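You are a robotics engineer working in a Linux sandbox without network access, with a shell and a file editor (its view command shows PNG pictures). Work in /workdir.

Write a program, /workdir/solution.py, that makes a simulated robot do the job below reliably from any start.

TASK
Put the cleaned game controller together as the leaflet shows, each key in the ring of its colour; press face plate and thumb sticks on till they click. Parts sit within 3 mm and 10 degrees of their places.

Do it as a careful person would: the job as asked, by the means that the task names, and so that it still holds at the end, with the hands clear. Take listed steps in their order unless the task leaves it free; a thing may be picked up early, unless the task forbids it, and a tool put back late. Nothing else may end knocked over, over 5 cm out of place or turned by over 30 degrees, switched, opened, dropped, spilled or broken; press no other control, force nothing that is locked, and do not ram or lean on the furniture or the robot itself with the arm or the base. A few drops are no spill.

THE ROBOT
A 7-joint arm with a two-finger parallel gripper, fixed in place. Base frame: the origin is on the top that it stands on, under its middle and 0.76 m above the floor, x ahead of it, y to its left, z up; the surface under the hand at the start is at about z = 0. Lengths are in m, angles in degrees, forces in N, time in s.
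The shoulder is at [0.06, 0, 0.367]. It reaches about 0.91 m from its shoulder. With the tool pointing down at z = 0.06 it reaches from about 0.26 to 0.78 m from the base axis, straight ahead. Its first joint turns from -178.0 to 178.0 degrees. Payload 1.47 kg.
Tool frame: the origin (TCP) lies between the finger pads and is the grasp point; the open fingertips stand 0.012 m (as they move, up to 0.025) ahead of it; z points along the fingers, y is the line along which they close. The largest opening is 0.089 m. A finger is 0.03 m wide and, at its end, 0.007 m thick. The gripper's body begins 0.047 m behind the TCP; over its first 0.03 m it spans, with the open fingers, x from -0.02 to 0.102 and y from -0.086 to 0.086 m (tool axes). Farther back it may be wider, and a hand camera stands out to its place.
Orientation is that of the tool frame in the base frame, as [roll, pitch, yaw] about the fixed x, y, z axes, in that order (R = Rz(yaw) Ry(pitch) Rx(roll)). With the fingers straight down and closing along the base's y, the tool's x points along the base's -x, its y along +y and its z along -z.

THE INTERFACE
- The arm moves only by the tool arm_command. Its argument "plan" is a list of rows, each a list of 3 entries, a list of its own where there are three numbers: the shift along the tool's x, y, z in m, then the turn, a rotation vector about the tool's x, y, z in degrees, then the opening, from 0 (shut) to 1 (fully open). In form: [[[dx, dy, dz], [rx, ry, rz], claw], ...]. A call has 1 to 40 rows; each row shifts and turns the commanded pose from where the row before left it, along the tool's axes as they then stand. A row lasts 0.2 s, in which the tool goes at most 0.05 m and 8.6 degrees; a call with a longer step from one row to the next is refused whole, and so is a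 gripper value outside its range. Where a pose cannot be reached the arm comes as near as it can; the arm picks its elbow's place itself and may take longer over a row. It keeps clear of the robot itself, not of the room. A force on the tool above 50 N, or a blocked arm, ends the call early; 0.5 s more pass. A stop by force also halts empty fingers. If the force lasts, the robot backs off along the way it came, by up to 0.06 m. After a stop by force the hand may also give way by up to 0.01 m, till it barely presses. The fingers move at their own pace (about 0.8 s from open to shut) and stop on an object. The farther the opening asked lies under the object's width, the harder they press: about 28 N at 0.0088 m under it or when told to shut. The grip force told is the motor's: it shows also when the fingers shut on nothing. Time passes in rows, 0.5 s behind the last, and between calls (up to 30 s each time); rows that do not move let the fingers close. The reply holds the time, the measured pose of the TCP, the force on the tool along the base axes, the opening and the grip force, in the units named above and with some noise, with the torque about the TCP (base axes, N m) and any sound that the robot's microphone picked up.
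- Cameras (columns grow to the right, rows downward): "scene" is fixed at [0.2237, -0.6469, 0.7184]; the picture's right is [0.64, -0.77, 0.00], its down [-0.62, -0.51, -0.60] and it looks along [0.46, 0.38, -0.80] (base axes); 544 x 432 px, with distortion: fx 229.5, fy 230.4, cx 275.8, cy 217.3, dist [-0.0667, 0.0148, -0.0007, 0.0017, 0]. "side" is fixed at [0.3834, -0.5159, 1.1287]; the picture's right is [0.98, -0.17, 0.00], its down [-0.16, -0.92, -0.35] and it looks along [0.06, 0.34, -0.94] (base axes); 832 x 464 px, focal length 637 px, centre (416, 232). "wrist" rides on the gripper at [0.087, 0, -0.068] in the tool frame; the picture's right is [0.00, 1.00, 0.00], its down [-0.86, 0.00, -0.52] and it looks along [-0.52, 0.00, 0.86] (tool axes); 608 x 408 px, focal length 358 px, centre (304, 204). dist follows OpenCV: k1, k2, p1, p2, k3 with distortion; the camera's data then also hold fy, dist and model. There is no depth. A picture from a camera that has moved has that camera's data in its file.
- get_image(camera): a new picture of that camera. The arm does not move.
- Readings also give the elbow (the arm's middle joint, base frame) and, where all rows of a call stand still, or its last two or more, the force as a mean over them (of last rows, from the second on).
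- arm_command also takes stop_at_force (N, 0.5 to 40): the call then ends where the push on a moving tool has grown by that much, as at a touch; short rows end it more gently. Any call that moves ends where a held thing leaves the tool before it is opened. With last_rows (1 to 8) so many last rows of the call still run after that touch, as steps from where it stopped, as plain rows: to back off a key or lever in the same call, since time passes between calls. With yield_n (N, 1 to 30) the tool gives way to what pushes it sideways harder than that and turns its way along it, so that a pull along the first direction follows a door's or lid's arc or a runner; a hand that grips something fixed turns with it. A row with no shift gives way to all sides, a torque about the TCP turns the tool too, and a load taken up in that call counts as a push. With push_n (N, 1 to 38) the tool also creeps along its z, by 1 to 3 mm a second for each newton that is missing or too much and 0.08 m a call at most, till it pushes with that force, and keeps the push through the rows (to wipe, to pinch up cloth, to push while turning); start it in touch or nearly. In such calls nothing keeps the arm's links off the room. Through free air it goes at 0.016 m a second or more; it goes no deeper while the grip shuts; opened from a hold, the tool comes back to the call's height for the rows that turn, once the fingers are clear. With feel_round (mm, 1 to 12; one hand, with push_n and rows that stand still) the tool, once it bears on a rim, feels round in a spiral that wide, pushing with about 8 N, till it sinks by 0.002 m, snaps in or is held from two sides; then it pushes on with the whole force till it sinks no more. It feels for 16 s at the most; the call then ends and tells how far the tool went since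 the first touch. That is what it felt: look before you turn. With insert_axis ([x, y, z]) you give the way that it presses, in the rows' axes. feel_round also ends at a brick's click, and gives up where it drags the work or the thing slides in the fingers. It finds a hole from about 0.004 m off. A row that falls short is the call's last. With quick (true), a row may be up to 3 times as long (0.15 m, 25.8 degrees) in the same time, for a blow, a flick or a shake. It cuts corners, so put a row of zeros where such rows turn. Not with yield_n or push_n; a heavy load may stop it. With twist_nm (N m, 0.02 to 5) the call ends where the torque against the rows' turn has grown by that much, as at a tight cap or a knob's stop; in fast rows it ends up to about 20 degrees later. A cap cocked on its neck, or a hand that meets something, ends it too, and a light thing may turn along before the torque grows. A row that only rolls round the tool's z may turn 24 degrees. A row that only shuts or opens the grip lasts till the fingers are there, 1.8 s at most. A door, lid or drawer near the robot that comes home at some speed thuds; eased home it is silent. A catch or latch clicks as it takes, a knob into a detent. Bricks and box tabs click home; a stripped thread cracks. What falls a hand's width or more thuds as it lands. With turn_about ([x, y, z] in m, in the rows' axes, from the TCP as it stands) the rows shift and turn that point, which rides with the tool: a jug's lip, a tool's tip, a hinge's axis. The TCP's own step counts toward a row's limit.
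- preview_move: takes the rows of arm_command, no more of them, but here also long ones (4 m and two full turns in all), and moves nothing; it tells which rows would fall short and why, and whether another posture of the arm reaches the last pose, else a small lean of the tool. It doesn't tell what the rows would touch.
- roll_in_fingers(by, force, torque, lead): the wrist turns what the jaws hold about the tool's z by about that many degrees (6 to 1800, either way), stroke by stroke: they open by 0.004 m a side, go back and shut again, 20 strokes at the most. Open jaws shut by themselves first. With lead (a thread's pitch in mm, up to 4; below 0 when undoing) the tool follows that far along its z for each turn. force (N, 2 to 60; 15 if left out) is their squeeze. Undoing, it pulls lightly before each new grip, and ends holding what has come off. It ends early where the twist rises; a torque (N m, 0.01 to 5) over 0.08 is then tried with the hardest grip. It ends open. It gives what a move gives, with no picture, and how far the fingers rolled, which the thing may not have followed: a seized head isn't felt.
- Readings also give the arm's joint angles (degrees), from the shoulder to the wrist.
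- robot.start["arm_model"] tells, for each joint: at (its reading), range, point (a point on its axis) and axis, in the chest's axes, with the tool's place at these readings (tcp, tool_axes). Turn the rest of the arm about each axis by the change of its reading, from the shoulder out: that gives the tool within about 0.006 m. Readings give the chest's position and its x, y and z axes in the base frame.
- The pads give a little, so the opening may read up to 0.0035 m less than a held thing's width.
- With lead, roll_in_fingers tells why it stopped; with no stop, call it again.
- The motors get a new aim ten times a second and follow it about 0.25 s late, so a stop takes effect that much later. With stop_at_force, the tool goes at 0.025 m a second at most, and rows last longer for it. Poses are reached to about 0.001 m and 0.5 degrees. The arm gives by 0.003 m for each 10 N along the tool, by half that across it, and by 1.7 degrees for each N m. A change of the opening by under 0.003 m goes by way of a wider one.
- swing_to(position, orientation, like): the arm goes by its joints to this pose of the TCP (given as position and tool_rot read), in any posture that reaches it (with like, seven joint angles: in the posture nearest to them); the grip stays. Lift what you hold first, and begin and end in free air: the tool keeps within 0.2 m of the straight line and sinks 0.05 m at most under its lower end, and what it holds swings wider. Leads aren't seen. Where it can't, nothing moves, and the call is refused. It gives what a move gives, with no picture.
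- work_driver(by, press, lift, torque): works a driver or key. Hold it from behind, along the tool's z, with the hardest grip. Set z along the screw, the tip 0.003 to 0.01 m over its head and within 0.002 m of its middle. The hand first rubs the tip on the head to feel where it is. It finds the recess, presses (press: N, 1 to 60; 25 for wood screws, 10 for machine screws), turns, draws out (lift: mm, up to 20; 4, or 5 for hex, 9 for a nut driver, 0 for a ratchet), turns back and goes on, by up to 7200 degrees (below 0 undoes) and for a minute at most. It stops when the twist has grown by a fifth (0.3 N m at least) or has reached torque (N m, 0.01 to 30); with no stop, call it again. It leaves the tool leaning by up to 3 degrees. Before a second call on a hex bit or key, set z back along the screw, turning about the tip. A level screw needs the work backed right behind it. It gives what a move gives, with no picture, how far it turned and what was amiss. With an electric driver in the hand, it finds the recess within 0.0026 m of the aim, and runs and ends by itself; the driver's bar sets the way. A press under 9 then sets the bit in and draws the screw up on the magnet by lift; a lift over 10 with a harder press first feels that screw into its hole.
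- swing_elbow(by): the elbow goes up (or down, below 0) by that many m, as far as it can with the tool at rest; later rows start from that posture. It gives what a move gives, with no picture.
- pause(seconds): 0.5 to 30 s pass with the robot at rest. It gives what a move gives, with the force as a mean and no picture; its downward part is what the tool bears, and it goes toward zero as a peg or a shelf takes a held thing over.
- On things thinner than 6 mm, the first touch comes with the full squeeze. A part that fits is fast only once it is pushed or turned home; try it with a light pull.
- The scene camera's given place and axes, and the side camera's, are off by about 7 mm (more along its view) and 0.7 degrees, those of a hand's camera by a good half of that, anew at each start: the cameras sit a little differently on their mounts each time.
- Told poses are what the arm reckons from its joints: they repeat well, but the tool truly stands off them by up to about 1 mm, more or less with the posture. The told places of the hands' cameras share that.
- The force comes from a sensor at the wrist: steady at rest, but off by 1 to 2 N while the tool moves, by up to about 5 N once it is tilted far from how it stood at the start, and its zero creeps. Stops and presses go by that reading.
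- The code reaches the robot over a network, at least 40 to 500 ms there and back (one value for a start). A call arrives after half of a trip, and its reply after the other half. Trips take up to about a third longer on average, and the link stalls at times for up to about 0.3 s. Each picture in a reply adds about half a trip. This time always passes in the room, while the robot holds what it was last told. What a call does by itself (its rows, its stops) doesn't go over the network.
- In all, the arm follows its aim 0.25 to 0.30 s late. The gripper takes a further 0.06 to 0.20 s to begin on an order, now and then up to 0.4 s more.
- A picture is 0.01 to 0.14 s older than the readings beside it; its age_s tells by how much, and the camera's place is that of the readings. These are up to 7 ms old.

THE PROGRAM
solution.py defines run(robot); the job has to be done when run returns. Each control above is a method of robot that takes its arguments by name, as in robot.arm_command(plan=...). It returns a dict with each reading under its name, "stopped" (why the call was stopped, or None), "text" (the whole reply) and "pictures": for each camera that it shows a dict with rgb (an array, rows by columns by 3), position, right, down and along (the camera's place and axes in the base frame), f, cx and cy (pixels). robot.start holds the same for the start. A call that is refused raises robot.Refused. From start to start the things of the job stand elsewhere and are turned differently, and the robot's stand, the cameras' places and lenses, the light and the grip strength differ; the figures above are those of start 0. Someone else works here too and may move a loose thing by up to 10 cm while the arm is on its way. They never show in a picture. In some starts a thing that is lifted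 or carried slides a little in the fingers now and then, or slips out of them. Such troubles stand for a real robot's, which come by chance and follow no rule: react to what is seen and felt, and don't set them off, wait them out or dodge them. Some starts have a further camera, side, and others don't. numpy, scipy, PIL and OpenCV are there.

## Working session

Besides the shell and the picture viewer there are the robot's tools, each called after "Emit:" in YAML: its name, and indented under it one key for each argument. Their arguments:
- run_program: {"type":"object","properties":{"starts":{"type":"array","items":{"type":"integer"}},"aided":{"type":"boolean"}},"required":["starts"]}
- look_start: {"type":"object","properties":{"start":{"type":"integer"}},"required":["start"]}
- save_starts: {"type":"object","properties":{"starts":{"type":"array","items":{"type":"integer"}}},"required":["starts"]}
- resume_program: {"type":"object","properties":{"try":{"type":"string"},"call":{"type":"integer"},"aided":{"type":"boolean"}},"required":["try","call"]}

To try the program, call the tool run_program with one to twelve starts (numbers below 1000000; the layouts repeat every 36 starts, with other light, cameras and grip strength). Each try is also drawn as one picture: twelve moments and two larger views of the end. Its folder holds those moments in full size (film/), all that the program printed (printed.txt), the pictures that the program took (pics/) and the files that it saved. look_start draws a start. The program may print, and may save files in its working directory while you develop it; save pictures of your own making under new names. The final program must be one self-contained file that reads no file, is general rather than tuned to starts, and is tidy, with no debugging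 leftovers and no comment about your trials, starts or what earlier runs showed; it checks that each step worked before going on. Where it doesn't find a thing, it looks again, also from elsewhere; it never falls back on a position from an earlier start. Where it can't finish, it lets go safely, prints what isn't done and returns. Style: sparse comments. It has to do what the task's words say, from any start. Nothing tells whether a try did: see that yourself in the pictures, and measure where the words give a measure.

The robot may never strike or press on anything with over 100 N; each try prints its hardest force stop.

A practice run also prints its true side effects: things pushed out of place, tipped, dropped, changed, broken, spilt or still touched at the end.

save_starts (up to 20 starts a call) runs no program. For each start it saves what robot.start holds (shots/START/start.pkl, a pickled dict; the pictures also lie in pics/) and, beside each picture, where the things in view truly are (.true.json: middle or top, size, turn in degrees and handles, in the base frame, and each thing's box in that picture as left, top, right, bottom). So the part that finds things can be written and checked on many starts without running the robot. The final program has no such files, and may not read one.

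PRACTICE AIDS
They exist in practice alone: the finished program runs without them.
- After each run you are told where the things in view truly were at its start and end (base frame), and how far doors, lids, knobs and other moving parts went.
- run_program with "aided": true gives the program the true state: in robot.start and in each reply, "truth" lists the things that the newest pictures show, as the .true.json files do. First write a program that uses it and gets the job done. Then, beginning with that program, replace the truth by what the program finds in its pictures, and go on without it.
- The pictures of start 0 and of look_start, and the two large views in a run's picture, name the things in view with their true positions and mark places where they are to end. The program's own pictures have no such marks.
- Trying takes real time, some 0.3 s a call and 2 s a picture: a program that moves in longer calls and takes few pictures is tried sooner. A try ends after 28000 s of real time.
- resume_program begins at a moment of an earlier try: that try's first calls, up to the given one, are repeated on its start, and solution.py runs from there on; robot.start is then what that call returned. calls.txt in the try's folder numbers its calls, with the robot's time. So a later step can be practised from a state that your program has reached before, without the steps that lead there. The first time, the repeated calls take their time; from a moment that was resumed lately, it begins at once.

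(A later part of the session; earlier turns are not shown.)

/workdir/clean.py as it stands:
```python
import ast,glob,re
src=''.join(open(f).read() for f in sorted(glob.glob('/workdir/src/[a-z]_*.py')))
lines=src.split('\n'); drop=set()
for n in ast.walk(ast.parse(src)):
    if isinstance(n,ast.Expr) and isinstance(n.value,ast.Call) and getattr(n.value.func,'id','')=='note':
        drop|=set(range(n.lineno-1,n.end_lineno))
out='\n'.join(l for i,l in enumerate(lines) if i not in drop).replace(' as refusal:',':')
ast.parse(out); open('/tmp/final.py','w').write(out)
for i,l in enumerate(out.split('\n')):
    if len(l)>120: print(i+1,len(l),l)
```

```bash
cd /workdir && python clean.py && sed -n 1,520p /tmp/final.py
```

```text
"""Assembles the game controller: battery, motors, cross key, push keys, face plate, thumb sticks.

Lengths are in mm and angles in degrees; poses are 4x4 matrices.
"""
import collections
import contextlib
import functools
import itertools

import cv2
import numpy as np
from scipy.ndimage import gaussian_filter1d
from scipy.optimize import least_squares
from scipy.sparse.csgraph import dijkstra
from scipy.spatial import cKDTree
from scipy.spatial.transform import Rotation


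class Trouble(Exception):
    """A step did not work and may be tried again."""


class NoWay(Trouble):
    """The hand cannot get to a pose."""


class GivenUp(Exception):
    """A step has failed too often."""


# ---------------------------------------------------------------- geometry

UP = np.array([0.0, 0.0, 1.0])


def pose(shift=(0, 0, 0), turn=(0, 0, 0)):
    T = np.eye(4)
    T[:3, :3] = Rotation.from_rotvec(np.asarray(turn, float), degrees=True).as_matrix()
    T[:3, 3] = shift
    return T


def inv(T):
    out = np.eye(4)
    out[:3, :3] = T[:3, :3].T
    out[:3, 3] = -T[:3, :3].T @ T[:3, 3]
    return out


def apply(T, points):
    return np.asarray(points, float) @ T[:3, :3].T + T[:3, 3]


def turn_of(T):
    return Rotation.from_matrix(T[:3, :3]).as_rotvec(degrees=True)


def nudged(T, shift=(0, 0, 0), turn=(0, 0, 0)):
    """T turned about its own origin and shifted, both along the base axes."""
    out = pose(T[:3, 3] + shift, turn)
    out[:3, :3] = out[:3, :3] @ T[:3, :3]
    return out


def offset(A, B):
    """The shift and turn that nudge A onto B."""
    return np.r_[B[:3, 3] - A[:3, 3], turn_of(B @ inv(A))]


def norm(v):
    return np.linalg.norm(v, axis=-1)


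def unit(v):
    return v / np.maximum(norm(v), 1e-9)[..., None]


def bearing(v):
    return np.degrees(np.arctan2(v[1], v[0]))


def toward(angle):
    return np.array([np.cos(np.radians(angle)), np.sin(np.radians(angle)), 0.0])


def wrap(angle, period=360):
    return (angle + period / 2) % period - period / 2


def lean_of(T):
    return np.degrees(np.arccos(np.clip(T[2, 2], -1, 1)))


def circle(radius, centre=(0, 0), n=24):
    a = np.arange(n) * 2 * np.pi / n
    return radius * np.c_[np.cos(a), np.sin(a)] + centre


def rectangle(a, b, centre=(0, 0)):
    return np.array([(a, -b), (a, b), (-a, b), (-a, -b)], float) + centre


def plus(a, b, centre=(0, 0)):
    arm = np.array([(a, -b), (a, b), (b, b)], float)
    quarter = np.array([[0, 1], [-1, 0]])
    return np.vstack([arm @ np.linalg.matrix_power(quarter, k) for k in range(4)]) + centre


def level(outline, z):
    return np.c_[outline, np.full(len(outline), float(z))]


def prism(outline, z0, z1):
    return np.vstack([level(outline, z0), level(outline, z1)])


def corners(boxes):
    """The corners of a box, or of several, each given by its limits along x, y and z."""
    return np.asarray(boxes, float)[..., list(itertools.product((0, 1), (2, 3), (4, 5)))].reshape(-1, 3)


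def along(loop, spacing, seen=None):
    """Points spread evenly along a closed polyline, or along its image `seen`, and its direction at each."""
    seen = loop if seen is None else seen
    side, lengths = np.roll(loop, -1, 0) - loop, norm(np.roll(seen, -1, 0) - seen)
    ends = np.cumsum(lengths)
    n = max(4, int(round(ends[-1] / spacing)))
    s = (np.arange(n) + 0.5) * ends[-1] / n
    k = np.searchsorted(ends, s)
    return loop[k] + side[k] * (1 - (ends[k] - s) / lengths[k])[:, None], unit(side[k])


def skin(outline, z0, z1, spacing):
    """Points over the sides and the top of an upright prism."""
    rim, contour = np.vstack([outline, along(outline, spacing)[0]]), np.float32(outline)
    grid = itertools.product(*(np.arange(a, b, spacing) for a, b in zip(outline.min(0), outline.max(0))))
    top = np.array([p for p in grid if cv2.pointPolygonTest(contour, p, False) > 0]).reshape(-1, 2)
    return np.vstack([level(top, z1)] + [level(rim, z) for z in np.linspace(z0, z1, int((z1 - z0) / spacing) + 2)])


# ---------------------------------------------------------------- the arm

SHOULDER = np.array([60.0, 0.0, 367.0])
FULL_OPEN = 88.8
CAMERA_MOUNT = pose((87, 0, -68)) @ pose(turn=(0, 0, 90)) @ pose(turn=(-31.1, 0, 0))
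OVERHEAD = 31.1  # the tool's tilt at which its camera looks straight down
LINK_RADIUS = 50.0
LEVERS = np.array([8, 8, 7, 7, 4, 4, 2.0])  # about how far the hand goes for a degree of each joint


def tool_pose(position, heading, tilt=0.0):
    """Fingers down, camera facing `heading`; a positive tilt leans the hand that way too."""
    return pose(position, (0, 0, heading)) @ pose(turn=(0, 180 + tilt, 0))


def heading_of(T):
    return bearing(T[:3, 1]) - 90


def azimuth(T):
    return bearing(T[:3, 3] - SHOULDER)


def line(A, B, step=35.0):
    d = offset(A, B)
    n = int(max(norm(d[:3]) / step, norm(d[3:]) / 7.5)) + 1
    return [nudged(A, d[:3] * k / n, d[3:] * k / n) for k in range(1, n + 1)]


def tip_reach(opening):
    """How far the fingertips stand ahead of the TCP."""
    return np.interp(opening, [0, 15, 27, 40, 53, 62, 71, 80, 88.8],
                     [24.8, 25.3, 25.1, 24.1, 22.3, 20.6, 18.5, 15.7, 12.2])


def finger_boxes(opening):
    w, tip = opening / 2, tip_reach(opening)
    right = [(-15.3, 15.3, w, w + 7, tip - 50, tip), (-8.5, 8.5, w, w + 14.5, tip - 50, tip - 8.5),
             (-14, 14, w, w + 24, tip - 66, tip - 46)]
    return right + [(a, b, -d, -c, e, f) for a, b, c, d, e, f in right]


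def hand_boxes(opening):
    links = 62 + 0.28 * opening
    return np.array(finger_boxes(opening) + [
        (-14, 14, -links, links, -100, -42), (-24, 24, -52, 52, -85, -47), (-38, 38, -55, 55, -150, -85),
        (-60, -30, -24, 24, -128, -83), (30, 90, -8, 8, -130, -85), (73, 113, -16, 16, -102, -58),
        (-46, 46, -62, 62, -180, -150), (-48, 48, -48, 48, -295, -180)])


class Chain:
    """The arm's kinematics; each method takes or gives one posture a row."""

    def __init__(self, start):
        model, chest = start["arm_model"], np.array(start["chest position"]) * 1000
        self.at, self.limits = np.array(model["at"]), np.array(model["range"])
        self.points, self.axes = np.array(model["point"]) * 1000 + chest, unit(np.array(model["axis"]))
        self.tool = pose(np.array(model["tcp"]) * 1000 + chest)
        self.tool[:3, :3] = Rotation.from_matrix(np.array(model["tool_axes"]).T).as_matrix()

    def place(self, joints):
        """The tool's poses, and a point on each joint's axis with its direction."""
        n = len(joints)
        turns = (self.axes * (joints - self.at)[..., None]).reshape(-1, 3)
        turns = Rotation.from_rotvec(turns, degrees=True).as_matrix().reshape(n, 7, 3, 3)
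        T, points, axes = np.tile(np.eye(4), (n, 1, 1)), np.empty((n, 7, 3)), np.empty((n, 7, 3))
        for k, (point, axis) in enumerate(zip(self.points, self.axes)):
            points[:, k], axes[:, k] = T[:, :3, :3] @ point + T[:, :3, 3], T[:, :3, :3] @ axis
            T[:, :3, :3] = T[:, :3, :3] @ turns[:, k]
            T[:, :3, 3] = points[:, k] - T[:, :3, :3] @ point
        return T @ self.tool, points, axes

    def links(self, joints):
        """Centres of balls that cover the elbow, the forearm and the wrist."""
        _, points, axes = self.place(joints)
        elbow, wrist, hinge, forearm = points[:, 3], points[:, 5], axes[:, 3], axes[:, 4]
        return np.stack([elbow + 30 * hinge, elbow - 25 * hinge, elbow - 80 * hinge, wrist - 250 * forearm - 60 * hinge,
                         wrist - 280 * forearm, wrist - 220 * forearm, wrist - 120 * forearm, wrist + 20 * axes[:, 5],
                         wrist - 45 * axes[:, 5], points[:, 6] - 105 * axes[:, 6]], 1)

    def postures(self, goal):
        """Postures that put the tool at the goal, for a range of settings of the last joint."""
        twist = np.r_[-24:25:4, 30:131:10, -130:-29:10]
        out = bearing(apply(goal, (0, 0, -247)) - SHOULDER)
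        joints = np.array([out, 25, 0, 140, 0, 25, 180 + out - heading_of(goal)]) \
            + np.outer(twist, (-0.5, 0, 0.4, 0, -0.7, 0, 1))
        for _ in range(16):
            T, points, axes = self.place(joints)
            turn = Rotation.from_matrix(goal[:3, :3] @ T[:, :3, :3].transpose(0, 2, 1)).as_rotvec(degrees=True)
            error = np.c_[goal[:3, 3] - T[:, :3, 3], 4 * turn]
            J = np.dstack([np.radians(np.cross(axes, T[:, None, :3, 3] - points)), 4 * axes])[:, :6]
            step = np.linalg.solve(J @ J.transpose(0, 2, 1) + 0.002 * np.eye(6), J @ error[..., None])[..., 0]
            joints[:, :6] += step / np.maximum(1, np.abs(step).max(1, keepdims=True) / 25)
        joints = wrap(joints[norm(error) < 0.2])
        flipped = np.abs(joints[:, 2]) > 90
        joints[flipped] = wrap(joints[flipped] * (1, -1, 1, 1, 1, 1, 1) + (180, 0, 180, 0, 0, 0, 0))
        inside = (joints > self.limits[:, 0] + 5) & (joints < self.limits[:, 1] - 5)
        folded = (np.abs(joints[:, 2]) > 55) & (joints[:, 3] > 160)
        return joints[inside.all(1) & ~folded & (joints[:, 3] > 45) & (joints[:, 5] < 115)]


class Arm:
    def __init__(self, robot):
        self.robot, self.chain, self.clicks = robot, Chain(robot.start), 0
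        self.read(robot.start)
        self.asked = self.opening

    def read(self, reply):
        self.reply = reply
        self.tool = pose(np.array(reply["position"]) * 1000)
        self.tool[:3, :3] = Rotation.from_euler("xyz", reply["tool_rot"], degrees=True).as_matrix()
        self.opening = reply["width"] * 1000
        self.joints = np.array(reply["joint angles"])
        self.clicks += any(sound in str(reply.get("heard")) for sound in ("snap", "click"))
        return reply

    def swing(self, joints):
        """Goes by the joints, in legs short enough to stay on the straight way between the postures."""
        way = np.linspace(self.joints, joints, int(np.abs(joints - self.joints)[:6].max() / 45) + 2)
        for first, last in zip(way, way[1:]):
            self.leg(first, last)

    def leg(self, first, last):
        T = self.chain.place(last[None])[0][0]
        angles = Rotation.from_matrix(T[:3, :3]).as_euler("xyz", degrees=True)
        try:
            self.read(self.robot.swing_to(position=(T[:3, 3] / 1000).tolist(), orientation=angles.tolist(),
                                          like=last.tolist()))
        except self.robot.Refused:
            if np.abs(last - first).max() < 15:
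                raise
            self.leg(first, (first + last) / 2)
            self.leg((first + last) / 2, last)
        if self.reply["stopped"]:
            raise Trouble(self.reply["stopped"])

    def rows(self, poses):
        claw = float(np.clip(self.asked / FULL_OPEN, 0, 1))
        steps = [inv(A) @ B for A, B in zip([self.tool] + poses, poses)]
        return [[(S[:3, 3] / 1000).tolist(), turn_of(S).tolist(), claw] for S in steps]

    def follow(self, poses, **guards):
        """Moves through the poses; tells whether a guard ended the move at a touch."""
        rows = self.rows(poses)
        for k in range(0, len(rows), 40):
            reply = self.read(self.robot.arm_command(plan=rows[k:k + 40], **guards))
            stopped = reply["stopped"]
            if stopped and guards and "as was asked" in stopped:
                return True
            if stopped:
                raise Trouble(stopped)
            if "out of reach" in reply["text"] and norm(offset(self.tool, poses[:k + 40][-1])[:3]) > 4:
                raise Trouble("a pose is out of reach")
        return False

    def push(self, force, poses):
        """Moves through the poses while it pushes down with the force."""
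        down = (-self.tool[2, :3]).tolist()
        stopped = self.read(self.robot.arm_command(plan=self.rows(poses), push_n=force, insert_axis=down))["stopped"]
        if stopped and "left the tool" in stopped:
            raise Trouble(stopped)

    def straight(self, goal, step=35.0, **guards):
        return self.follow(line(self.tool, goal, step), **guards)

    def grip(self, opening):
        self.asked = opening
        self.follow([self.tool] * 3)


# ---------------------------------------------------------------- pictures and edge fitting

def sample(image, pixels, border=0):
    pixels = np.asarray(pixels, np.float32)
    return cv2.remap(image, pixels[..., 0], pixels[..., 1], cv2.INTER_LINEAR, borderValue=border)


def edge_field(rgb):
    """The directions of a picture's edges as doubled angles; weak edges and soft shadows count less."""
    fine, soft = (np.gradient(cv2.GaussianBlur(np.log(rgb + 30), (0, 0), blur), axis=(0, 1)) for blur in (0.9, 2.5))
    sharp = (np.hypot(*map(norm, fine)) - np.hypot(*map(norm, soft))).clip(0)[..., None] ** 2
    dy, dx = fine
    field = unit(np.dstack([(dx * dx - dy * dy).sum(2), (2 * dx * dy).sum(2)])) * sharp / (sharp + 0.016 ** 2)
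    return cv2.GaussianBlur(np.float32(field), (0, 0), 0.6)


class Picture:
    """A wrist picture with the tool pose at which it was taken."""

    def __init__(self, data, tool, opening, mount):
        self.rgb = np.asarray(data["rgb"], np.float32)
        self.f, self.centre = data["f"], np.array([data["cx"], data["cy"]])
        self.tool, self.opening = tool, opening
        self.field = edge_field(self.rgb)
        self.camera = self.tool @ mount
        self.to_camera = inv(self.camera)
        self.eye = self.camera[:3, 3]
        self.fingers = self.mask([apply(self.tool, corners(b)) for b in finger_boxes(self.opening)], 2)
        self.contrast = np.float32(~self.fingers)

    def project(self, points):
        p = apply(self.to_camera, points)
        return self.centre + self.f * p[..., :2] / np.maximum(p[..., 2:], 5.0)

    def normals(self, points, tangents):
        return unit((self.project(points + 0.1 * tangents) - self.project(points))[:, ::-1] * (-1, 1))

    def on_level(self, pixel, z):
        ray = (pixel - self.centre) / self.f @ self.camera[:3, :2].T + self.camera[:3, 2]
        return self.eye + ray * (z - self.eye[2]) / np.minimum(ray[..., 2:], -0.01)

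    def ground(self, z):
        """The point at height z behind each pixel."""
        return self.on_level(np.dstack(np.indices(self.rgb.shape[:2])[::-1]), z)

    def mask(self, pieces, grow=0):
        """The pixels covered by convex pieces."""
        out = np.zeros(self.rgb.shape[:2], np.uint8)
        for piece in pieces:
            ahead = piece[apply(self.to_camera, piece)[:, 2] > 20]
            if len(ahead) > 2:
                cv2.fillConvexPoly(out, cv2.convexHull(np.round(self.project(ahead) * 8).astype(np.int32)), 1, shift=3)
        return cv2.dilate(out, np.ones((2 * grow + 1,) * 2, np.uint8)) > 0

    def shows(self, pixels, hidden=None):
        hidden = self.fingers if hidden is None else hidden | self.fingers
        h, w = hidden.shape
        u, v = np.round(pixels).astype(int).T
        inside = (u > 3) & (u < w - 4) & (v > 3) & (v < h - 4)
        return inside & ~hidden[v.clip(0, h - 1), u.clip(0, w - 1)]

    def colours(self, points):
        """The colours at those of the points that show."""
        pixels = self.project(points)
        return sample(self.rgb, pixels[None])[0, self.shows(pixels)]

    def profiles(self, pixels, normals, steps):
        at = (pixels[:, None] + steps[:, None] * normals[:, None]).astype(np.float32)
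        return cv2.remap(self.rgb, at[..., 0], at[..., 1], cv2.INTER_CUBIC, borderMode=cv2.BORDER_REPLICATE)


def find_edges(shape, picture, pixels, normals, reach):
    """Distance along each normal to the best edge within reach, and that edge's strength."""
    steps = np.arange(-reach - 2, reach + 2.01, 0.25)
    slope = shape.slope(picture.profiles(pixels, normals, steps))
    peak = (slope >= np.roll(slope, 1, 1)) & (slope >= np.roll(slope, -1, 1)) & (np.abs(steps) <= reach)
    score = np.where(peak, slope * np.exp(-0.5 * (steps / reach) ** 2), 0)
    row, i = np.arange(len(pixels)), score.argmax(1).clip(1, len(steps) - 2)
    a, b, c = slope[row, i - 1], slope[row, i], slope[row, i + 1]
    return steps[i] + 0.125 * ((a - c) / np.minimum(a - 2 * b + c, -1e-6)).clip(-1, 1), score[row, i]


def fit(shape, start, pictures, spread, reaches=(4, 3, 2, 1.5, 1.5), hide=(), axes=np.eye(3)):
    """Moves a shape from its start pose onto the edges in the pictures.

    `spread` says how far it may shift and turn along `axes`, `hide` lists pieces that may cover it.
    Gives the pose and the share of the shape's edges that were found there.
    """
    T, share = start, 0.0
    basis = np.kron(np.eye(2), axes)
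    prior = basis @ np.diag(1 / np.square(np.asarray(spread, float))) @ basis.T
    hidden = [p.mask(hide, 2) for p in pictures]
    for reach in reaches:
        slopes, gaps, found = [], [], []
        for picture, covered in zip(pictures, hidden):
            points, normals = shape.edges(T, picture)
            seen = picture.shows(picture.project(points), covered)
            if seen.sum() < 4:
                continue
            points, normals = points[seen], normals[seen]
            pixels = picture.project(points)
            gap, strength = find_edges(shape, picture, pixels, normals, reach)
            rate = np.stack([((picture.project(points + 0.1 * e) - pixels) * normals).sum(1) * 10
                             for e in np.eye(3)], 1)
            slopes.append(np.c_[rate, np.radians(np.cross(points - T[:3, 3], rate))])
            gaps.append(gap)
            found.append(strength > 1)
        if sum(map(len, gaps)) < 12:
            return T, 0.0
        J, gap, found = np.vstack(slopes), np.concatenate(gaps), np.concatenate(found)
        drift, step = offset(start, T), np.zeros(6)
        for scale in np.geomspace(reach, 0.15 * reach, 6):
            weight = found / (1 + ((gap - J @ step) / scale) ** 2) / (0.5 * reach) ** 2
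            step = np.linalg.solve(J.T @ (J * weight[:, None]) + prior, J.T @ (gap * weight) - prior @ drift)
        T = nudged(T, step[:3], step[3:])
        gap = gap - J @ step
        blur = np.clip(np.median(gap), -0.5, 0.5)  # a soft lens moves all edges alike
        share = np.mean(found & (np.abs(gap - blur) < 0.6))
    return T, share


class Face:
    """The bright top of the shell or the plate, given as loops with the bright side on their left."""

    def __init__(self, loops, spacing=2.0):
        self.points, self.tangents = (np.vstack(x) for x in zip(*(along(loop, spacing) for loop in loops)))

    def edges(self, T, picture):
        points = apply(T, self.points)
        return points, picture.normals(points, self.tangents @ T[:3, :3].T)

    @staticmethod
    def slope(colours):
        return -gaussian_filter1d(colours.max(2), 2, axis=1, order=1) / 0.7


def find_drawing(picture, drawing, z, features):
    """The likeliest poses of a flat drawing (2 mm a pixel) at height z; `features` gives the like for pixels."""
    middle = picture.on_level(picture.centre, z)
    grid = (np.arange(340) - 170) * 2.0
    top_view = features(picture.project(middle + np.dstack(np.meshgrid(grid, grid) + (np.zeros((340, 340)),))))
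    half, peaks = (len(drawing) - 1) / 2, []
    for yaw in range(0, 360, 4):
        turned = cv2.warpAffine(drawing, cv2.getRotationMatrix2D((half, half), -yaw, 1), drawing.shape[:2],
                                borderMode=cv2.BORDER_REPLICATE)
        _, match, _, at = cv2.minMaxLoc(cv2.matchTemplate(np.float32(top_view), turned, cv2.TM_CCOEFF_NORMED))
        peaks.append((match, yaw, *at))
    return [pose(middle + (2 * (u + half - 170), 2 * (v + half - 170), 0), (0, 0, yaw))
            for _, yaw, u, v in sorted(peaks, reverse=True)[:12]]


def tones(rgb):
    logs = np.log(rgb + 8)
    grey = logs.mean(2)
    return np.dstack([logs - grey[..., None], 0.3 * (grey - cv2.GaussianBlur(grey, (0, 0), 8))])


def best_fit(shape, starts, *how):
    """The best of the fits from several starts; a good one ends the search."""
    best = np.eye(4), 0.0
    for start in starts:
        best = max(best, fit(shape, start, *how), key=lambda found: found[1])
        if best[1] > 0.8:
            break
    return best


def find_mat(pictures):
    """The rough pose of the blue mat from pictures with told camera places, and how much of it shows."""
    grid = np.dstack(np.meshgrid(np.arange(-200, 1000, 5.0), np.arange(-750, 750, 5.0), 6.0))
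    blue = np.zeros(grid.shape[:2], np.float32)
    for data in pictures:
        p = (grid - np.array(data["position"]) * 1000) @ np.array([data["right"], data["down"], data["along"]]).T
        ray = (p[..., :2] / np.maximum(p[..., 2:], 1)).clip(-2, 2)
        k1, k2 = data.get("dist", (0, 0))[:2]
        square = norm(ray)[..., None] ** 2
        pixels = (data["cx"], data["cy"]) + data["f"] * ray * (1 + k1 * square + k2 * square ** 2)
        logs = np.log(sample(cv2.GaussianBlur(np.float32(data["rgb"]), (0, 0), 1), pixels) + 8)
        blue = np.maximum(blue, ((logs[..., 2] - logs[..., 0] - 0.3) / 0.25).clip(0, 1))
    best = []
    for yaw in range(0, 180, 2):
        stencil = np.zeros((141, 141), np.float32)
        for grow, value in ((35, -2), (0, 1)):
            outline = apply(pose(turn=(0, 0, yaw)), level(rectangle(270 + grow, 110 + grow), 0))[:, :2]
            cv2.fillPoly(stencil, [np.round(outline / 5 + 70).astype(np.int32)], value)
        _, match, _, at = cv2.minMaxLoc(cv2.filter2D(blue, -1, stencil, borderType=cv2.BORDER_CONSTANT))
        best.append((match / np.sum(stencil > 0), yaw, *at))
    match, yaw, u, v = max(best)
    facing_robot = grid[v, u] @ toward(yaw + 90) > 0
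    return pose(grid[v, u], (0, 0, yaw if facing_robot else yaw - 180)), match


def draw(ground, patches):
    image = np.full((360, 360, 3), ground, np.uint8)
    for outline, colour in patches:
        cv2.fillPoly(image, [np.round(outline * 2 + 179.5).astype(np.int32)], colour)
    return cv2.resize(image, (90, 90), interpolation=cv2.INTER_AREA).astype(np.float32)


# ---------------------------------------------------------------- the controller
# The shell's frame: origin under its middle, x toward the push keys, y away from the grips.

HALF_OUTLINE = np.array([
    (0, -15.6), (19.7, -15.6), (28.1, -16.8), (33.6, -20.3), (39.2, -27.3), (43.1, -32.8), (48.6, -41.3),
    (53.0, -45.8), (58.4, -47.8), (64.7, -48.3), (70.0, -46.7), (73.8, -43.2), (76.9, -37.5), (78.8, -30.0),
    (79.4, -20.3), (79.3, -14.1), (78.8, -3.7), (77.6, 8.5), (76.5, 16.9), (74.8, 26.0), (71.9, 34.0),
    (67.6, 40.5), (62.4, 45.2), (55.9, 48.0), (48.1, 47.9), (39.8, 46.0), (30.0, 44.0), (20.1, 43.1),
    (9.7, 42.3), (0, 42.1)])
OUTLINE = np.vstack([HALF_OUTLINE, HALF_OUTLINE[-2:0:-1] * (-1, 1)])
RIM_POINTS, RIM_TANGENTS = along(OUTLINE, 3.0)
```

```bash
cd /workdir && sed -n 520,1140p /tmp/final.py
```

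```text
RIM_POINTS, RIM_TANGENTS = along(OUTLINE, 3.0)
INNER_RIM = RIM_POINTS + 2.75 * RIM_TANGENTS[:, ::-1] * (-1, 1)
RINGS = [(36.5, 19.15), (63.5, 19.15), (50.0, 32.65), (50.0, 5.65)]
POSTS = [(-19.0, -0.85), (19.0, -0.85)]
WELLS = [(-62.0, -28.9), (62.0, -28.9)]
BAY, CROSS = (0.0, 25.0), (-50.0, 19.15)
MAT_TOP, BOARD, RIM, PLATE_THICK = 6.0, 12.0, 18.0, 9.0

SHELL = Face([level(OUTLINE, RIM), level(INNER_RIM[::-1], RIM),
              level(plus(15.8, 7.0, CROSS), 17.6), level(plus(13.95, 5.1, CROSS)[::-1], 17.6)]
             + [level(circle(7.7, c), 17.7) for c in RINGS] + [level(circle(5.65, c)[::-1], 17.7) for c in RINGS]
             + [level(rectangle(7.1, 7.1, c), 17.4) for c in POSTS])
SHELL_SOLID = np.vstack([skin(OUTLINE, 0, BOARD, 3)] + [skin(circle(2, c, 8), 17, 31, 2) for c in POSTS]
                        + [SHELL.points, SHELL.points - 3 * UP])
PLATE_HOLES = [circle(6.5, c) for c in RINGS + POSTS] + [plus(14.55, 5.73, CROSS)]
PLATE_FACE = Face([level(loop, PLATE_THICK / 2) for loop in [OUTLINE] + [hole[::-1] for hole in PLATE_HOLES]])
SHELL_DRAWING = tones(draw((55, 85, 120), [
    (OUTLINE, (165, 165, 165)), (INNER_RIM, (45, 95, 55)), *((rectangle(7, 7, c), (165, 165, 165)) for c in POSTS),
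    (rectangle(18, 10, BAY), (100, 100, 100)), *((circle(8.5, c), (90, 90, 90)) for c in WELLS)]))
PLATE_DRAWING = draw(0, [(OUTLINE, 255), *((hole, 0) for hole in PLATE_HOLES)])[..., 0]


def shell_guesses(picture):
    smooth = cv2.GaussianBlur(picture.rgb, (0, 0), 0.8)
    rims = find_drawing(picture, SHELL_DRAWING, MAT_TOP + RIM, lambda pixels: tones(sample(smooth, pixels, (90,) * 3)))
    return [nudged(T, (rise - RIM) * UP) for T in rims for rise in (0, 4, -4)]


# ---------------------------------------------------------------- the bench
# Its frame is the shell's as that lies in its jig, with the origin on the mat.

MAT = rectangle(270, 110, (0, 6))
SHELF_FRONT, SHELF_UNDERSIDE, WALL_RAIL = -18.0, 694.0, 285.0
RACK, RACK_TOP = rectangle(71, 11.5, (182, -58.7)), 5.0
RACK_HOLES = np.array([(x, -58.7) for x in (125, 163, 201, 239)])
PEGS = [skin(circle(1.5, c, 4), 0, 10, 3) for c in ((135, 66), (185, 66))]
JIG = [skin(rectangle(*size), 0, 10, 3) for size in
       ((5, 22.5, (-85, -10.5)), (5, 22.5, (85, -10.5)), (15, 5.5, (0, 49)), (20, 5, (0, -21)))]
FIXTURES = np.vstack(PEGS + JIG + [skin(RACK, 0, RACK_TOP, 3), level(along(MAT, 3)[0], 0)])
FURNISHINGS = [points - MAT_TOP * UP for points in (
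    np.vstack([[(x, -35 + 0.57 * z, z) for x in np.arange(285, 700, 12) for z in np.linspace(0, 265, 28)],  # leaflet
               [(285, y, z) for z in np.linspace(0, 265, 28) for y in np.arange(-35 + 0.57 * z, 160, 10)]]),
    skin(circle(62, (-25, 237)), 0, 147, 12), skin(circle(14, (-80, 228), 8), 120, 147, 12),  # jug, spout
    skin(np.array([(30, 239), (83, 249), (80, 264), (27, 254.0)]), 20, 140, 10),  # handle
    skin(circle(38, (-165, 181)), 0, 12, 12), skin(circle(18, (-165, 181)), 0, 90, 12),  # funnel
    skin(circle(45, (-235, 281)), 0, 185, 15), skin(circle(135, (-400, 221)), 0, 100, 20))]  # soap, bowl
SCALE = skin(rectangle(85, 110, (245, 245)), -MAT_TOP, 13, 6)
ROBOT_BASE = [skin(rectangle(142, 172, (0, 30)), 68, 100, 12), skin(circle(70, (60, 0)), 100, 420, 20),
              skin(circle(135), 0, 68, 20), skin(circle(32, (-85, 174)), 100, 900, 25)]


def ground_at(bench, points):
    """The height of the bench top, the mat or the rack under each point."""
    p = apply(inv(bench), points)[..., :2]
    on_mat, on_rack = (((p > box[3]) & (p < box[1])).all(-1) for box in (MAT, RACK))
    in_hole = norm(p[..., None, :] - RACK_HOLES).min(-1) < 6.5
    return bench[2, 3] + MAT_TOP * (on_mat - 1) + RACK_TOP * (on_rack & ~in_hole)


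def in_the_open(bench, points):
    """Whether the points lie on the bench, short of the wall, the bowl, the scale and the leaflet."""
    x, y, _ = np.moveaxis(apply(inv(bench), points), -1, 0)
    return (y > -350) & (y < np.select([x < -340, x < 160, x < 285], [60, 335, 140], -25))


class Room:
    """Obstacles as points, each with the margin that the hand keeps, a height to stay above, and grasps to shun."""

    def __init__(self, bench, things, floor, shunned):
        self.bench, self.floor, self.shunned = bench, floor, shunned
        groups = [(apply(bench, np.vstack(FURNISHINGS)), 7), (np.vstack(ROBOT_BASE), 13), (apply(bench, SCALE), 2.5),
                  (apply(bench, FIXTURES), 1), *things]
        self.points = np.vstack([g for g, _ in groups]).T.copy()
        self.margins = np.concatenate([np.full(len(g), m) for g, m in groups])
        self.large = cKDTree(np.vstack([g for g, _ in groups[:3]]))

    def clearances(self, tool, boxes, shifts):
        """The room round boxes that ride with the tool, for each of several shifts along the tool's axes."""
        ends, moves = apply(tool, corners(boxes)), shifts @ tool[:3, :3].T
        low = ends[ends[:, 2] <= max(ends[:, 2].min(), self.floor + 35 - moves[:, 2].min())] + moves[:, None]
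        least = (low[..., 2] - ground_at(self.bench, low).clip(self.floor)).min(1)
        least = least.clip(None, min(20.0, WALL_RAIL + 40 - apply(inv(self.bench), ends)[:, 1].max()))
        near = ((self.points > (ends.min(0) + moves.min(0) - 30)[:, None])
                & (self.points < (ends.max(0) + moves.max(0) + 30)[:, None])).all(0)
        points, margins = tool[:3, :3].T @ (self.points[:, near] - tool[:3, 3:]), self.margins[near]
        first, last, shifts = shifts.min(0)[:, None], shifts.max(0)[:, None], np.float32(shifts.T[..., None])
        for box in boxes[..., None]:
            before, beyond = box[0::2] - points, points - box[1::2]
            close = np.maximum(before + first, beyond - last).max(0) - margins < (12 if len(least) == 1 else 4)
            if close.any():
                before, beyond = (np.float32(gaps[:, None, close] - margins[close]) for gaps in (before, beyond))
                least = np.minimum(least, np.maximum(before + shifts, beyond - shifts).max(0).min(1))
        return least

    def clearance(self, tool, opening, load=()):
        """The room round the hand, and round the boxes that bound its load."""
        return self.clearances(tool, np.vstack([hand_boxes(opening), *load]), np.zeros((1, 3)))[0]

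    def headroom(self, links):
        """The room round each of the links' balls."""
        p = apply(inv(self.bench), links)
        beyond = (SHELF_FRONT, SHELF_UNDERSIDE) - p[..., 1:]
        shelf = norm(beyond.clip(0)) + beyond.max(-1).clip(None, 0)
        return np.min([shelf, WALL_RAIL - p[..., 1], self.large.query(links)[0]], axis=0) - LINK_RADIUS


def postures_for(arm, goal, room):
    """The postures at the goal that keep the links clear, the easiest first, and how strained that one is."""
    joints = arm.chain.postures(goal)
    if not len(joints):
        return joints, np.inf
    size, headroom = np.abs(joints), room.headroom(arm.chain.links(joints)).min(1)
    strains = (size - (0, 60, 0, 167, 70, 0, 155)).clip(0) @ (0, 1, 0.3, 2, 1, 0, 0.5) + 0.1 * size[:, 4]
    strains += (size[:, 1] - 45).clip(0) * size[:, 2] / 25
    strains = np.where(headroom > 20, strains + (42 - headroom).clip(0), np.inf)
    return joints[np.argsort(strains)[:np.isfinite(strains).sum()]], strains.min()


def ducked(arm, joints, room):
    """Postures on a way that takes the links ever farther from the shelf and the wall."""
    steps = np.array([(*step, 0, 0, 0) for step in itertools.product((-3, 0, 3), repeat=4)])
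    for _ in range(6):
        options = (joints + steps).clip(*(arm.chain.limits + (5, -5)).T)
        joints = options[np.exp(-room.headroom(arm.chain.links(options)) / 10).sum(1).argmin()]
        yield joints


def route(arm, goal, room, load, wide):
    """Postures to pass through on a clear way to the goal posture, or None; a wide way turns the hand high up."""
    nodes = [arm.joints, goal]
    opening = max(arm.opening, arm.asked)
    ends, at_ends = arm.chain.place(np.array(nodes))[0], room.headroom(arm.chain.links(np.array(nodes)))
    hand_needs = min(7.0, *(room.clearance(T, opening, load) - 0.5 for T in ends))

    def toll(a, b):
        """What a leg costs beyond its length: more the nearer the links come to anything, endless if it is blocked."""
        way = np.linspace(nodes[a], nodes[b], int(np.abs((nodes[b] - nodes[a]) * LEVERS).max() / 14) + 3)
        headroom = room.headroom(arm.chain.links(way)).min(0)
        headroom[headroom > at_ends[a:min(b + 1, 2)].min(0, initial=np.inf) - 1] = np.inf
        if headroom.min() < 18 or any(room.clearance(T, opening, load) < hand_needs for T in arm.chain.place(way)[0]):
            return np.inf
        return 40 * max(0, 35 - headroom.min())

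    if not wide and not toll(0, 1):
        return [goal]
    front = bearing(apply(room.bench, (60, -150, 0)) - SHOULDER)
    for T, end in zip(ends, nodes[:2]):
        stops = [tool_pose(SHOULDER * (1, 1, 0) + 350 * toward(angle) + z * UP, angle + 180)
                 for angle in (front - 55, front, azimuth(T)) for z in ((210,) if wide else (max(T[2, 3], 90), 210))]
        nodes += [np.r_[joints[:6], end[6].clip(-170, 170)]
                  for stop in stops for joints in postures_for(arm, stop, room)[0][:1]]
        for rise, out in () if wide else ((20, 0), (50, 0), (110, 0), (10, 100)):
            raised = postures_for(arm, nudged(T, rise * UP - out * room.bench[:3, 1]), room)[0]
            nodes += [*raised[:1], *sorted(raised, key=lambda joints: norm((joints - end) * LEVERS))[:1]]
        low = list(ducked(arm, end, room))[1::3]
        nodes += low + [np.r_[max(joints[0] - away, -170), joints[1:]] for joints in (end, *low) for away in (30, 60)]
    lengths = 60 + norm((np.array(nodes)[:, None] - nodes) * LEVERS)
    costs, checked = lengths.copy(), set()
    while True:
        distance, onward = dijkstra(costs, indices=1, return_predecessors=True)
        if np.isinf(distance[0]):
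            return None
        path = [0]
        while path[-1] != 1:
            path.append(onward[path[-1]])
        leg = next((leg for leg in map(tuple, np.sort([path[:-1], path[1:]], 0).T) if leg not in checked), None)
        if leg is None:
            return [nodes[k] for k in path[1:]]
        checked.add(leg)
        costs[leg] = costs[leg[::-1]] = lengths[leg] + toll(*leg)


# ---------------------------------------------------------------- the loose parts

OVERTURN = pose(turn=(180, 0, 0))


def lathe(*profile):
    return np.vstack([level(circle(radius), z) for radius, z in profile])


def block(a, b, height):
    return np.vstack([level(rectangle(a - 1.2, b - 1.2), 0), prism(rectangle(a, b), 1.2, height)])


class Kind:
    """A sort of part: convex pieces, with the origin moved to their middle.

    `tint` is its colour as log(red / green) and log(blue / green), `period` the turn after which it looks the same
    (0 if round), and `rests` the ways it can lie, each a roll about its axis and then a tilt, upright first.
    A grip is the pose of the patch between the pads, its half sizes along x and z, and the part's width there.
    """

    def __init__(self, name, pieces, tint, contrast, period, rests, grips, top=None):
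        self.name, self.tint, self.contrast, self.period = name, np.array(tint), contrast, period
        self.half = max(p[:, 2].max() for p in pieces) / 2
        self.pieces = [p - self.half * UP for p in pieces]
        self.points = np.vstack(self.pieces)
        self.radius = norm(self.points).max()
        self.solid = np.vstack([skin(cv2.convexHull(np.float32(p[:, :2]))[:, 0], p[:, 2].min(), p[:, 2].max(), 3)
                                for p in self.pieces])
        self.top = None if top is None else along(level(top, self.half), 1.0)
        self.rests = [self.resting(*rest) for rest in rests]
        self.grips = [(nudged(patch, -self.half * UP), *sizes) for patch, *sizes in grips]
        self.likes = np.array([pose(turn=(0, 0, turn)) for turn in range(0, 360, period or 15)])

    def grounded(self, T):
        """The pose, shifted so that the part stands on the origin's level, over it."""
        return nudged(T, -T[:3, 3] - (self.points @ T[2, :3]).min() * UP)

    def resting(self, roll, tilt):
        return self.grounded(pose(turn=(0, tilt, 0)) @ pose(turn=(0, 0, roll)))

    def headings(self, rest):
        return np.arange(0, 360, 15) if abs(rest[2, 2]) < 0.99 else np.arange(0, self.period or 1, 10)

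    def edges(self, T, picture):
        """Points of the outline and of the top's rim, with their normals in the picture."""
        pieces = [apply(T, p) for p in self.pieces]
        hulls = [p[cv2.convexHull(np.float32(picture.project(p)), returnPoints=False)[:, 0]] for p in pieces]
        spacing = 0.7 * picture.f / norm(T[:3, 3] - picture.eye)
        loops = [along(hull, spacing, picture.project(hull)) for hull in hulls]
        if len(hulls) == 2:
            for k, other in enumerate(picture.project(hull) for hull in hulls[::-1]):
                outward = unit(np.roll(other, -1, 0) - other)[:, ::-1] * (1, -1)
                free = ((picture.project(loops[k][0])[:, None] - other) * outward).sum(2).max(1) > -0.05
                loops[k] = loops[k][0][free], loops[k][1][free]
        if self.top and T[:3, 2] @ (picture.eye - apply(T, self.half * UP)) > 0:
            loops.append((apply(T, self.top[0]), self.top[1] @ T[:3, :3].T))
        points, tangents = (np.vstack(x) for x in zip(*loops))
        return points, picture.normals(points, tangents)

    @staticmethod
    def slope(colours):
        return norm(gaussian_filter1d(colours, 2, axis=1, order=1)) / 0.7

    def off_colour(self, tint):
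        """How far colours are from this kind's, which glare may pale."""
        palest = 1 if norm(self.tint) < 0.3 else 0.9 if self.tint[1] > 0 else 0.45
        depth = np.clip(tint @ self.tint / norm(self.tint) ** 2, palest, 1.5)
        return norm(tint - depth[..., None] * self.tint)

    def righted(self, T, pictures):
        """The pose, turned over if the pictures show that the part is the other way up."""
        return T

    def in_hand(self, held, picture):
        """The pose in the tool's frame as the picture shows it, and whether it is sure enough to go on with."""
        starts = [picture.tool @ nudged(held, (slide, 0, 0)) for slide in (0, 3, -3, 6, -6)]
        seen, share = best_fit(self, starts, [picture], (4, 0.4, 4, 0.1, 2, 0.1), (6, 4, 3, 2, 1.5, 1.5), (),
                               picture.tool[:3, :3])
        if share < 0.4:
            return held, False
        # One view tells little of a slide along its line of sight, so that part of it is left out.
        slid, sight = offset(held, inv(picture.tool) @ seen), unit(held[:3, 3] - CAMERA_MOUNT[:3, 3])
        across = (slid[:3] - (slid[:3] @ sight) * sight) * (1, 0, 1)
        return nudged(held, across, slid[3:]), norm(across) < 1.6 and slid[:3] @ sight < 4 and abs(slid[4]) < 9


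class Battery(Kind):
    """The battery, whose top is told from its underside by the print."""
< truncated lines 262-358 >
...ixel, floor) - picture.eye)
    reach, half = int(10 + 0.5 * kind.radius), int(1.4 * kind.radius)
    steps = np.arange(-half - reach, half + reach + 1) * cell
    patch = sample(cv2.blur(picture.rgb, (int(cell / 2) * 2 + 1,) * 2), np.dstack(np.meshgrid(steps, steps)) + pixel)
    scene = np.float32(np.dstack([edge_field(patch), np.exp(-(kind.off_colour(tint_of(patch, white)) / 0.17) ** 2)]))
    for rest in rests:
        z, best = floor + rest[2, 3], []
        for heading in kind.headings(rest):
            T = nudged(rest, picture.on_level(pixel, z) - rest[:3, 3], (0, 0, heading))
            points, normals = kind.edges(T, picture)
            cells = np.round((picture.project(points) - pixel) / cell + half).astype(np.int32).clip(0, 2 * half)
            inside = cv2.fillConvexPoly(np.zeros((2 * half + 1,) * 2, np.float32), cv2.convexHull(cells), 1)
            stencil = inside[..., None] * np.float32([0, 0, 0.5]) / inside.sum()
            np.add.at(stencil[..., :2], (cells[:, 1], cells[:, 0]), doubled(normals) / len(cells))
            _, match, _, at = cv2.minMaxLoc(cv2.matchTemplate(scene, stencil, cv2.TM_CCORR))
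            middle = picture.on_level(pixel + (np.array(at) - reach) * cell, z)
            best.append((match, kind, rest, nudged(T, middle - T[:3, 3])))
        yield max(best, key=lambda b: b[0])


def support(kind, T, pictures):
    """How well the pictures' edges bear out a part's outline, up to 1."""
    votes = []
    for picture in pictures:
        points, normals = kind.edges(T, picture)
        pixels = picture.project(points)
        seen = picture.shows(pixels)
        if seen.mean() > 0.4:
            votes += list((sample(picture.field, pixels[None, seen])[0] * doubled(normals[seen])).sum(1))
    return np.mean(votes or [0])


def likeness(kind, T, pictures, white):
    """How well the pictures bear out a part's outline and colour, up to 1."""
    insides = [picture.mask([apply(T, 0.9 * p) for p in kind.pieces]) & (picture.contrast > 0) for picture in pictures]
    colours = np.vstack([picture.rgb[inside] for picture, inside in zip(pictures, insides)])
    if len(colours) < 30 or kind.off_colour(np.median(tint_of(colours, white), 0)) > 0.21:
        return 0.0
    contrast = np.median(np.concatenate([picture.contrast[inside] for picture, inside in zip(pictures, insides)]))
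    return support(kind, T, pictures) * min(1, contrast / kind.contrast) ** 2


def uphill(bench, point, reach):
    """The way up the step near a point; zero on flat ground."""
    ring = level(circle(reach, n=12), 0)
    levels = ground_at(bench, point + ring)
    return unit((levels - levels.min()) @ ring)


def likelier_way_round(part, known, bench):
    """The pose of a part; if it lies and its ends are alike, its top points as before, or else away from a step."""
    tops = [p.pose[:3, 2] for p in known if p.kind is part.kind and norm(p.centre - part.centre) < 8]
    top = tops[0] if tops else -uphill(bench, part.centre, 20)
    ambiguous = part.kind in (BATTERY, MOTOR, CROSS_KEY) and lean_of(part.pose) > 80
    return part.pose @ OVERTURN if ambiguous and part.pose[:3, 2] @ top < -0.5 else part.pose


def footings(kind, rest, T, eye, pictures, bench):
    """Fits a part seen from the eye at T: on each level near it, and leaning from one level to the other."""
    ring = level(circle(15, n=12), 0)
    levels = ground_at(bench, T[:3, 3] + ring)
    doubt = 0.06 * (rest is not kind.rests[0])

    def at(floor):
        return nudged(T, (T[:3, 3] - eye) * (floor + rest[2, 3] - T[2, 3]) / (T[2, 3] - eye[2]))

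    for floor in np.unique(levels):
        fitted = fit(kind, at(floor), pictures, (3, 3, 0.4, 0.2, 0.2, 10))[0]
        if ground_at(bench, fitted[:3, 3] + ring / 6).max() == floor:
            yield fitted, doubt
    if np.ptp(levels):
        leaning = nudged(at(levels.min() + 3), turn=16 * np.cross(uphill(bench, T[:3, 3], 15), UP))
        fitted = fit(kind, leaning, pictures, (3, 3, 2, 6, 6, 10))[0]
        if abs(lean_of(fitted) - lean_of(rest)) > 6:
            yield fitted, doubt + 0.04


def recognise(pictures, bench, white, covers, wanted=lambda point: True, known=()):
    """The parts that the pictures show, the surest first; those known from before have a head start."""
    found, tried = [], []
    for picture in pictures:
        picture.contrast = standing_out(picture, bench, covers)
    for part in known:
        fitted = fit(part.kind, part.pose, pictures, (3, 3, 0.4, 0.2, 0.2, 10))[0]
        found.append(Part(part.kind, fitted, likeness(part.kind, fitted, pictures, white) + 0.03))
    for picture in pictures:
        smooth = cv2.blur(picture.rgb, (5, 5))
        for pixel in spots(picture, picture.contrast):
            point, tint = picture.on_level(pixel, 14), tint_of(smooth[pixel[1], pixel[0]], white)
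            options = [guess for kind in KINDS if wanted(point) and kind.off_colour(tint) < 0.28
                       for guess in guesses(kind, kind.rests, picture, pixel, ground_at(bench, point), white)]
            for match, kind, rest, T in options:
                if match < 0.45 or any(r is rest and norm(offset(U, T)[:3]) < 1.5 for r, U in tried) \
                        or likeness(kind, T, [picture], white) < 0.15:
                    continue
                tried.append((rest, T))
                found += [Part(kind, fitted, likeness(kind, fitted, pictures, white) - doubt)
                          for fitted, doubt in footings(kind, rest, T, picture.eye, pictures, bench)]
    parts, taken = [], False
    for part in sorted((p for p in found if p.share > 0.25), key=lambda p: -p.share):
        area = np.array([picture.mask(part.pieces) for picture in pictures])
        if (area & taken).sum() < 0.4 * area.sum():
            parts.append(part)
            taken = taken | area
    return parts


def plate_in(picture, bench, white):
    """The face plate in a picture, whether flat on the ground or askew on something, or None."""
    tints = tint_of(cv2.GaussianBlur(picture.rgb, (0, 0), 1), white)
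    whiteness = np.float32(np.exp(-(norm(tints) / 0.12) ** 2) * ~picture.fingers)

    def plausible(T):
        face = picture.project(apply(T, PLATE.solid[PLATE.solid[:, 2] == PLATE.half]))
        return (picture.shows(picture.project(PLATE.edges(T, picture)[0])).mean() > 0.6
                and sample(whiteness, face[None])[0, picture.shows(face)].mean() > 0.55)

    def outlines(z):
        tops = find_drawing(picture, PLATE_DRAWING, z, lambda pixels: sample(whiteness, pixels).clip(0.1))
        return list(filter(plausible, (nudged(T, -PLATE.half * UP) for T in tops)))

    def grounded(T):
        z = ground_at(bench, apply(T, PLATE.points)).max() + PLATE.half
        return nudged(T, picture.on_level(picture.project(T[:3, 3]), z) - T[:3, 3])

    flat = [grounded(T) for T in outlines(MAT_TOP / 2 + PLATE_THICK)]
    T, share = best_fit(PLATE, flat, [picture], (9, 9, 0.5, 0.3, 0.3, 4), (6, 4, 3, 2, 1.5, 1.5))
    if share < 0.85:
        tilted = [T @ pose(turn=(*lean, 0)) for z in (20, 42) for T in outlines(z)[:4]
                  for lean in ((0, 0), (0, 9), (0, -9), (12, 0), (-12, 0))]
        askew = best_fit(PLATE, tilted, [picture], (15, 15, 15, 9, 9, 9), (12, 9, 6, 4, 3, 2, 1.5, 1.5))
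        T, share = askew if askew[1] > share + 0.05 else (T, share)
    return Part(PLATE, T, share) if share > 0.55 and plausible(T) else None


def difference(picture, earlier, z):
    """How much each pixel differs from an earlier picture of things at about the height z."""
    aligned = sample(earlier.rgb, earlier.project(picture.ground(z)))
    now, then = (np.log(cv2.GaussianBlur(rgb, (0, 0), 1) + 15) for rgb in (picture.rgb, aligned))
    seen = ~picture.fingers & ~earlier.fingers
    differs = now - then - np.median((now - then)[seen], 0)
    return np.float32(norm(differs - differs.mean(2, keepdims=True)) + 0.5 * np.abs(differs.mean(2))) * seen


def changes(picture, differs, z):
    """The points at height z where patches of a picture differ, the plainest first."""
    size = picture.f / (picture.eye[2] - z)
    differs = cv2.morphologyEx(differs, cv2.MORPH_OPEN, np.ones((int(3.5 * size),) * 2))
    differs = cv2.GaussianBlur(differs, (0, 0), 4 * size)
    peaks = (differs == cv2.dilate(differs, np.ones((int(24 * size),) * 2))) & (differs > 0.09)
    return picture.ground(z)[peaks][np.argsort(-differs[peaks])]


def tumbled(kind, pictures, eye, point, white):
    """The likeliest pose of a part that lies anyhow near the line of sight from the eye through the point, or None."""
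    rests = [kind.resting(roll, tilt) for tilt in range(0, 181 if kind is STICK or kind in KEYS else 91, 18)
             for roll in np.arange(0, (kind.period if tilt else 0) or 1, 22.5)]
    found, sight = [], unit(point - eye)
    for picture in pictures:
        options = guesses(kind, rests, picture, picture.project(point), point[2] - 6, white)
        rays = [[nudged(T, step * unit(T[:3, 3] - picture.eye)) for step in range(-16, 17, 2)]
                for *_, T in sorted(options, key=lambda option: -option[0])]
        rays = [[T for T in ray if norm(np.cross(T[:3, 3] - point, sight)) < kind.radius + 2] for ray in rays]
        for ray in list(filter(None, rays))[:6]:
            T = fit(kind, max(ray, key=lambda U: support(kind, U, pictures)), pictures, (3, 3, 3, 12, 12, 12))[0]
            found.append(Part(kind, kind.righted(T, pictures), likeness(kind, T, pictures, white), True))
    return max(found, key=lambda part: part.share, default=None)


# ---------------------------------------------------------------- choosing a hold

WIDE_GAP, NARROW_GAP = 10.0, 5.0  # how much wider than the part the fingers open
STRAIGHT_HOLDS = (0, 8, -8, 16, -16), (0, 2, -2, 6, -6, 10.5, -10.5)  # pitches, and places across the pads
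ANY_HOLDS = range(-180, 180, 5), tuple(np.arange(-15, 16, 1.5))

# `tool` is the tool's pose in the part's frame and `span` tells how much of the part the pads cover;
# `source` and `goal` are the part's poses at both ends of the carry, turned to suit the hold.
Plan = collections.namedtuple("Plan", "tool width span source goal cost")


@functools.cache
class Holds:
    """The holds that share a grip and a pitch, and differ by shifts of the tool."""

    def __init__(self, kind, grip, pitch, asides):
        patch, across, high, self.width = kind.grips[grip]
        turn = tool_pose((0, 0, 0), 0, pitch)
        self.tool = patch @ turn @ pose(-tip_reach(self.width) * UP)
        aside, deep = np.array(list(itertools.product(asides, range(-8, 13)))).T[..., None]
        x, z = np.meshgrid(np.linspace(-across, across, 9), np.linspace(-high, high, 33))
        x, _, z = apply(inv(turn), np.c_[x.ravel(), np.zeros(x.size), z.ravel()]).T
        covered = (np.abs(x + aside) < 13.8) & (z < deep - 1.7) & (z > deep - 24)
        spans = sum(share * (np.where(covered, v, -99).max(1) - np.where(covered, v, 99).min(1))
                    for v, share in ((x, 0.25), (z, 1)))
        body = apply(inv(patch @ turn), kind.solid)
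        x, _, z = body[np.abs(body[:, 1]) > self.width / 2 + 1.5].T
        usable = (spans > 1.5) & ~((np.abs(x + aside) < 17) & (z < deep + 1.5)).any(1)
        self.shifts, self.spans = np.c_[-aside, 0 * aside, deep][usable], spans[usable]
        self.doubts = 60 / self.spans + 0.15 * np.abs(aside[usable, 0]) + 0.05 * abs(pitch)


def workable(tool):
    """Whether the hand can work at this tilt and roll."""
    tilt = np.degrees(np.arctan2(tool[..., 2, 0], -tool[..., 2, 2]))
    return (tilt > -37) & (tilt < 67) & (np.abs(tool[..., 2, 1]) < 0.38)


class Carry:
    """The ways to take up a part from its pose and bring it to a goal."""

    def __init__(self, arm, kind, start, holds, room):
        self.arm, self.kind, self.starts, self.room = arm, kind, start @ kind.likes, room
        families = (Holds(kind, grip, pitch, holds[1]) for grip in range(len(kind.grips)) for pitch in holds[0])
        self.families = [f for f in families if len(f.spans) and workable(self.starts @ f.tool).any()]
        self.pickups, self.strains = functools.cache(self.pickups), {}

    def costs(self, holds, T, room, gap, open_to):
        """What it costs to work with each of the holds at the part's pose T, of those that are still open to choice."""
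        tool, costs = T @ holds.tool, np.full(len(open_to), np.inf)

        def clearances(rise, gap, which):
            boxes = np.vstack([hand_boxes(holds.width + gap), finger_boxes(holds.width)])
            return room.clearances(nudged(tool, rise * UP), boxes, holds.shifts[which])

        costs[open_to] = 80 * (-clearances(-1, NARROW_GAP, open_to)).clip(0)
        for failed in room.shunned:
            if norm(offset(failed, tool)[3:]) < 25:
                costs[norm(apply(tool, holds.shifts) - failed[:3, 3]) < 5] = np.inf
        free = costs < 105
        if free.any():
            place = tuple(np.round(np.r_[tool[:3, 3] / 40, tool[:3, 1:3].ravel() * 8]))
            if place not in self.strains:
                self.strains[place] = postures_for(self.arm, tool, room)[1]
            costs[free] += (1.5 * (4 - clearances(4, gap, free)).clip(0) ** 2 + 12 * abs(tool[2, 1])
                            + max(self.strains[place] / 3, self.strains[place] - 15))
        return np.where(free, costs, np.inf)

    def pickups(self, holds):
        """For each of the holds, the least cost of taking the part, and the turn of the part that gives it."""
        starts = self.starts[workable(self.starts @ holds.tool)]
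        costs = np.array([self.costs(holds, T, self.room, WIDE_GAP, holds.spans > 0) for T in starts])
        return costs.min(0) + holds.doubts, starts[costs.argmin(0)]

    def to(self, goals, room):
        """The best plan that ends at one of the goals, each a pose and its cost, or None."""
        ends = np.array([T @ self.kind.likes for T, _ in goals]).reshape(-1, 4, 4)
        extras = np.repeat([cost for _, cost in goals], len(self.kind.likes))
        least, plan = 1000.0, None
        for holds in sorted(self.families, key=lambda holds: holds.doubts.min()):
            suited = workable(ends @ holds.tool)
            for goal, extra in sorted(zip(ends[suited], extras[suited]), key=lambda end: end[1]):
                if holds.doubts.min() + extra > least - 1:
                    break
                costs, sources = self.pickups(holds)
                open_to = costs + extra < least - 1
                if not open_to.any():
                    break
                costs = costs + extra + self.costs(holds, goal, room, NARROW_GAP, open_to)
                k = costs.argmin()
                tool = holds.tool @ pose(holds.shifts[k])
                if costs[k] < least and all(len(postures_for(self.arm, T @ tool, room)[0]) for T in (sources[k], goal)):
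                    least = costs[k]
                    plan = Plan(tool, holds.width, holds.spans[k], sources[k], goal, least)
        return plan
```

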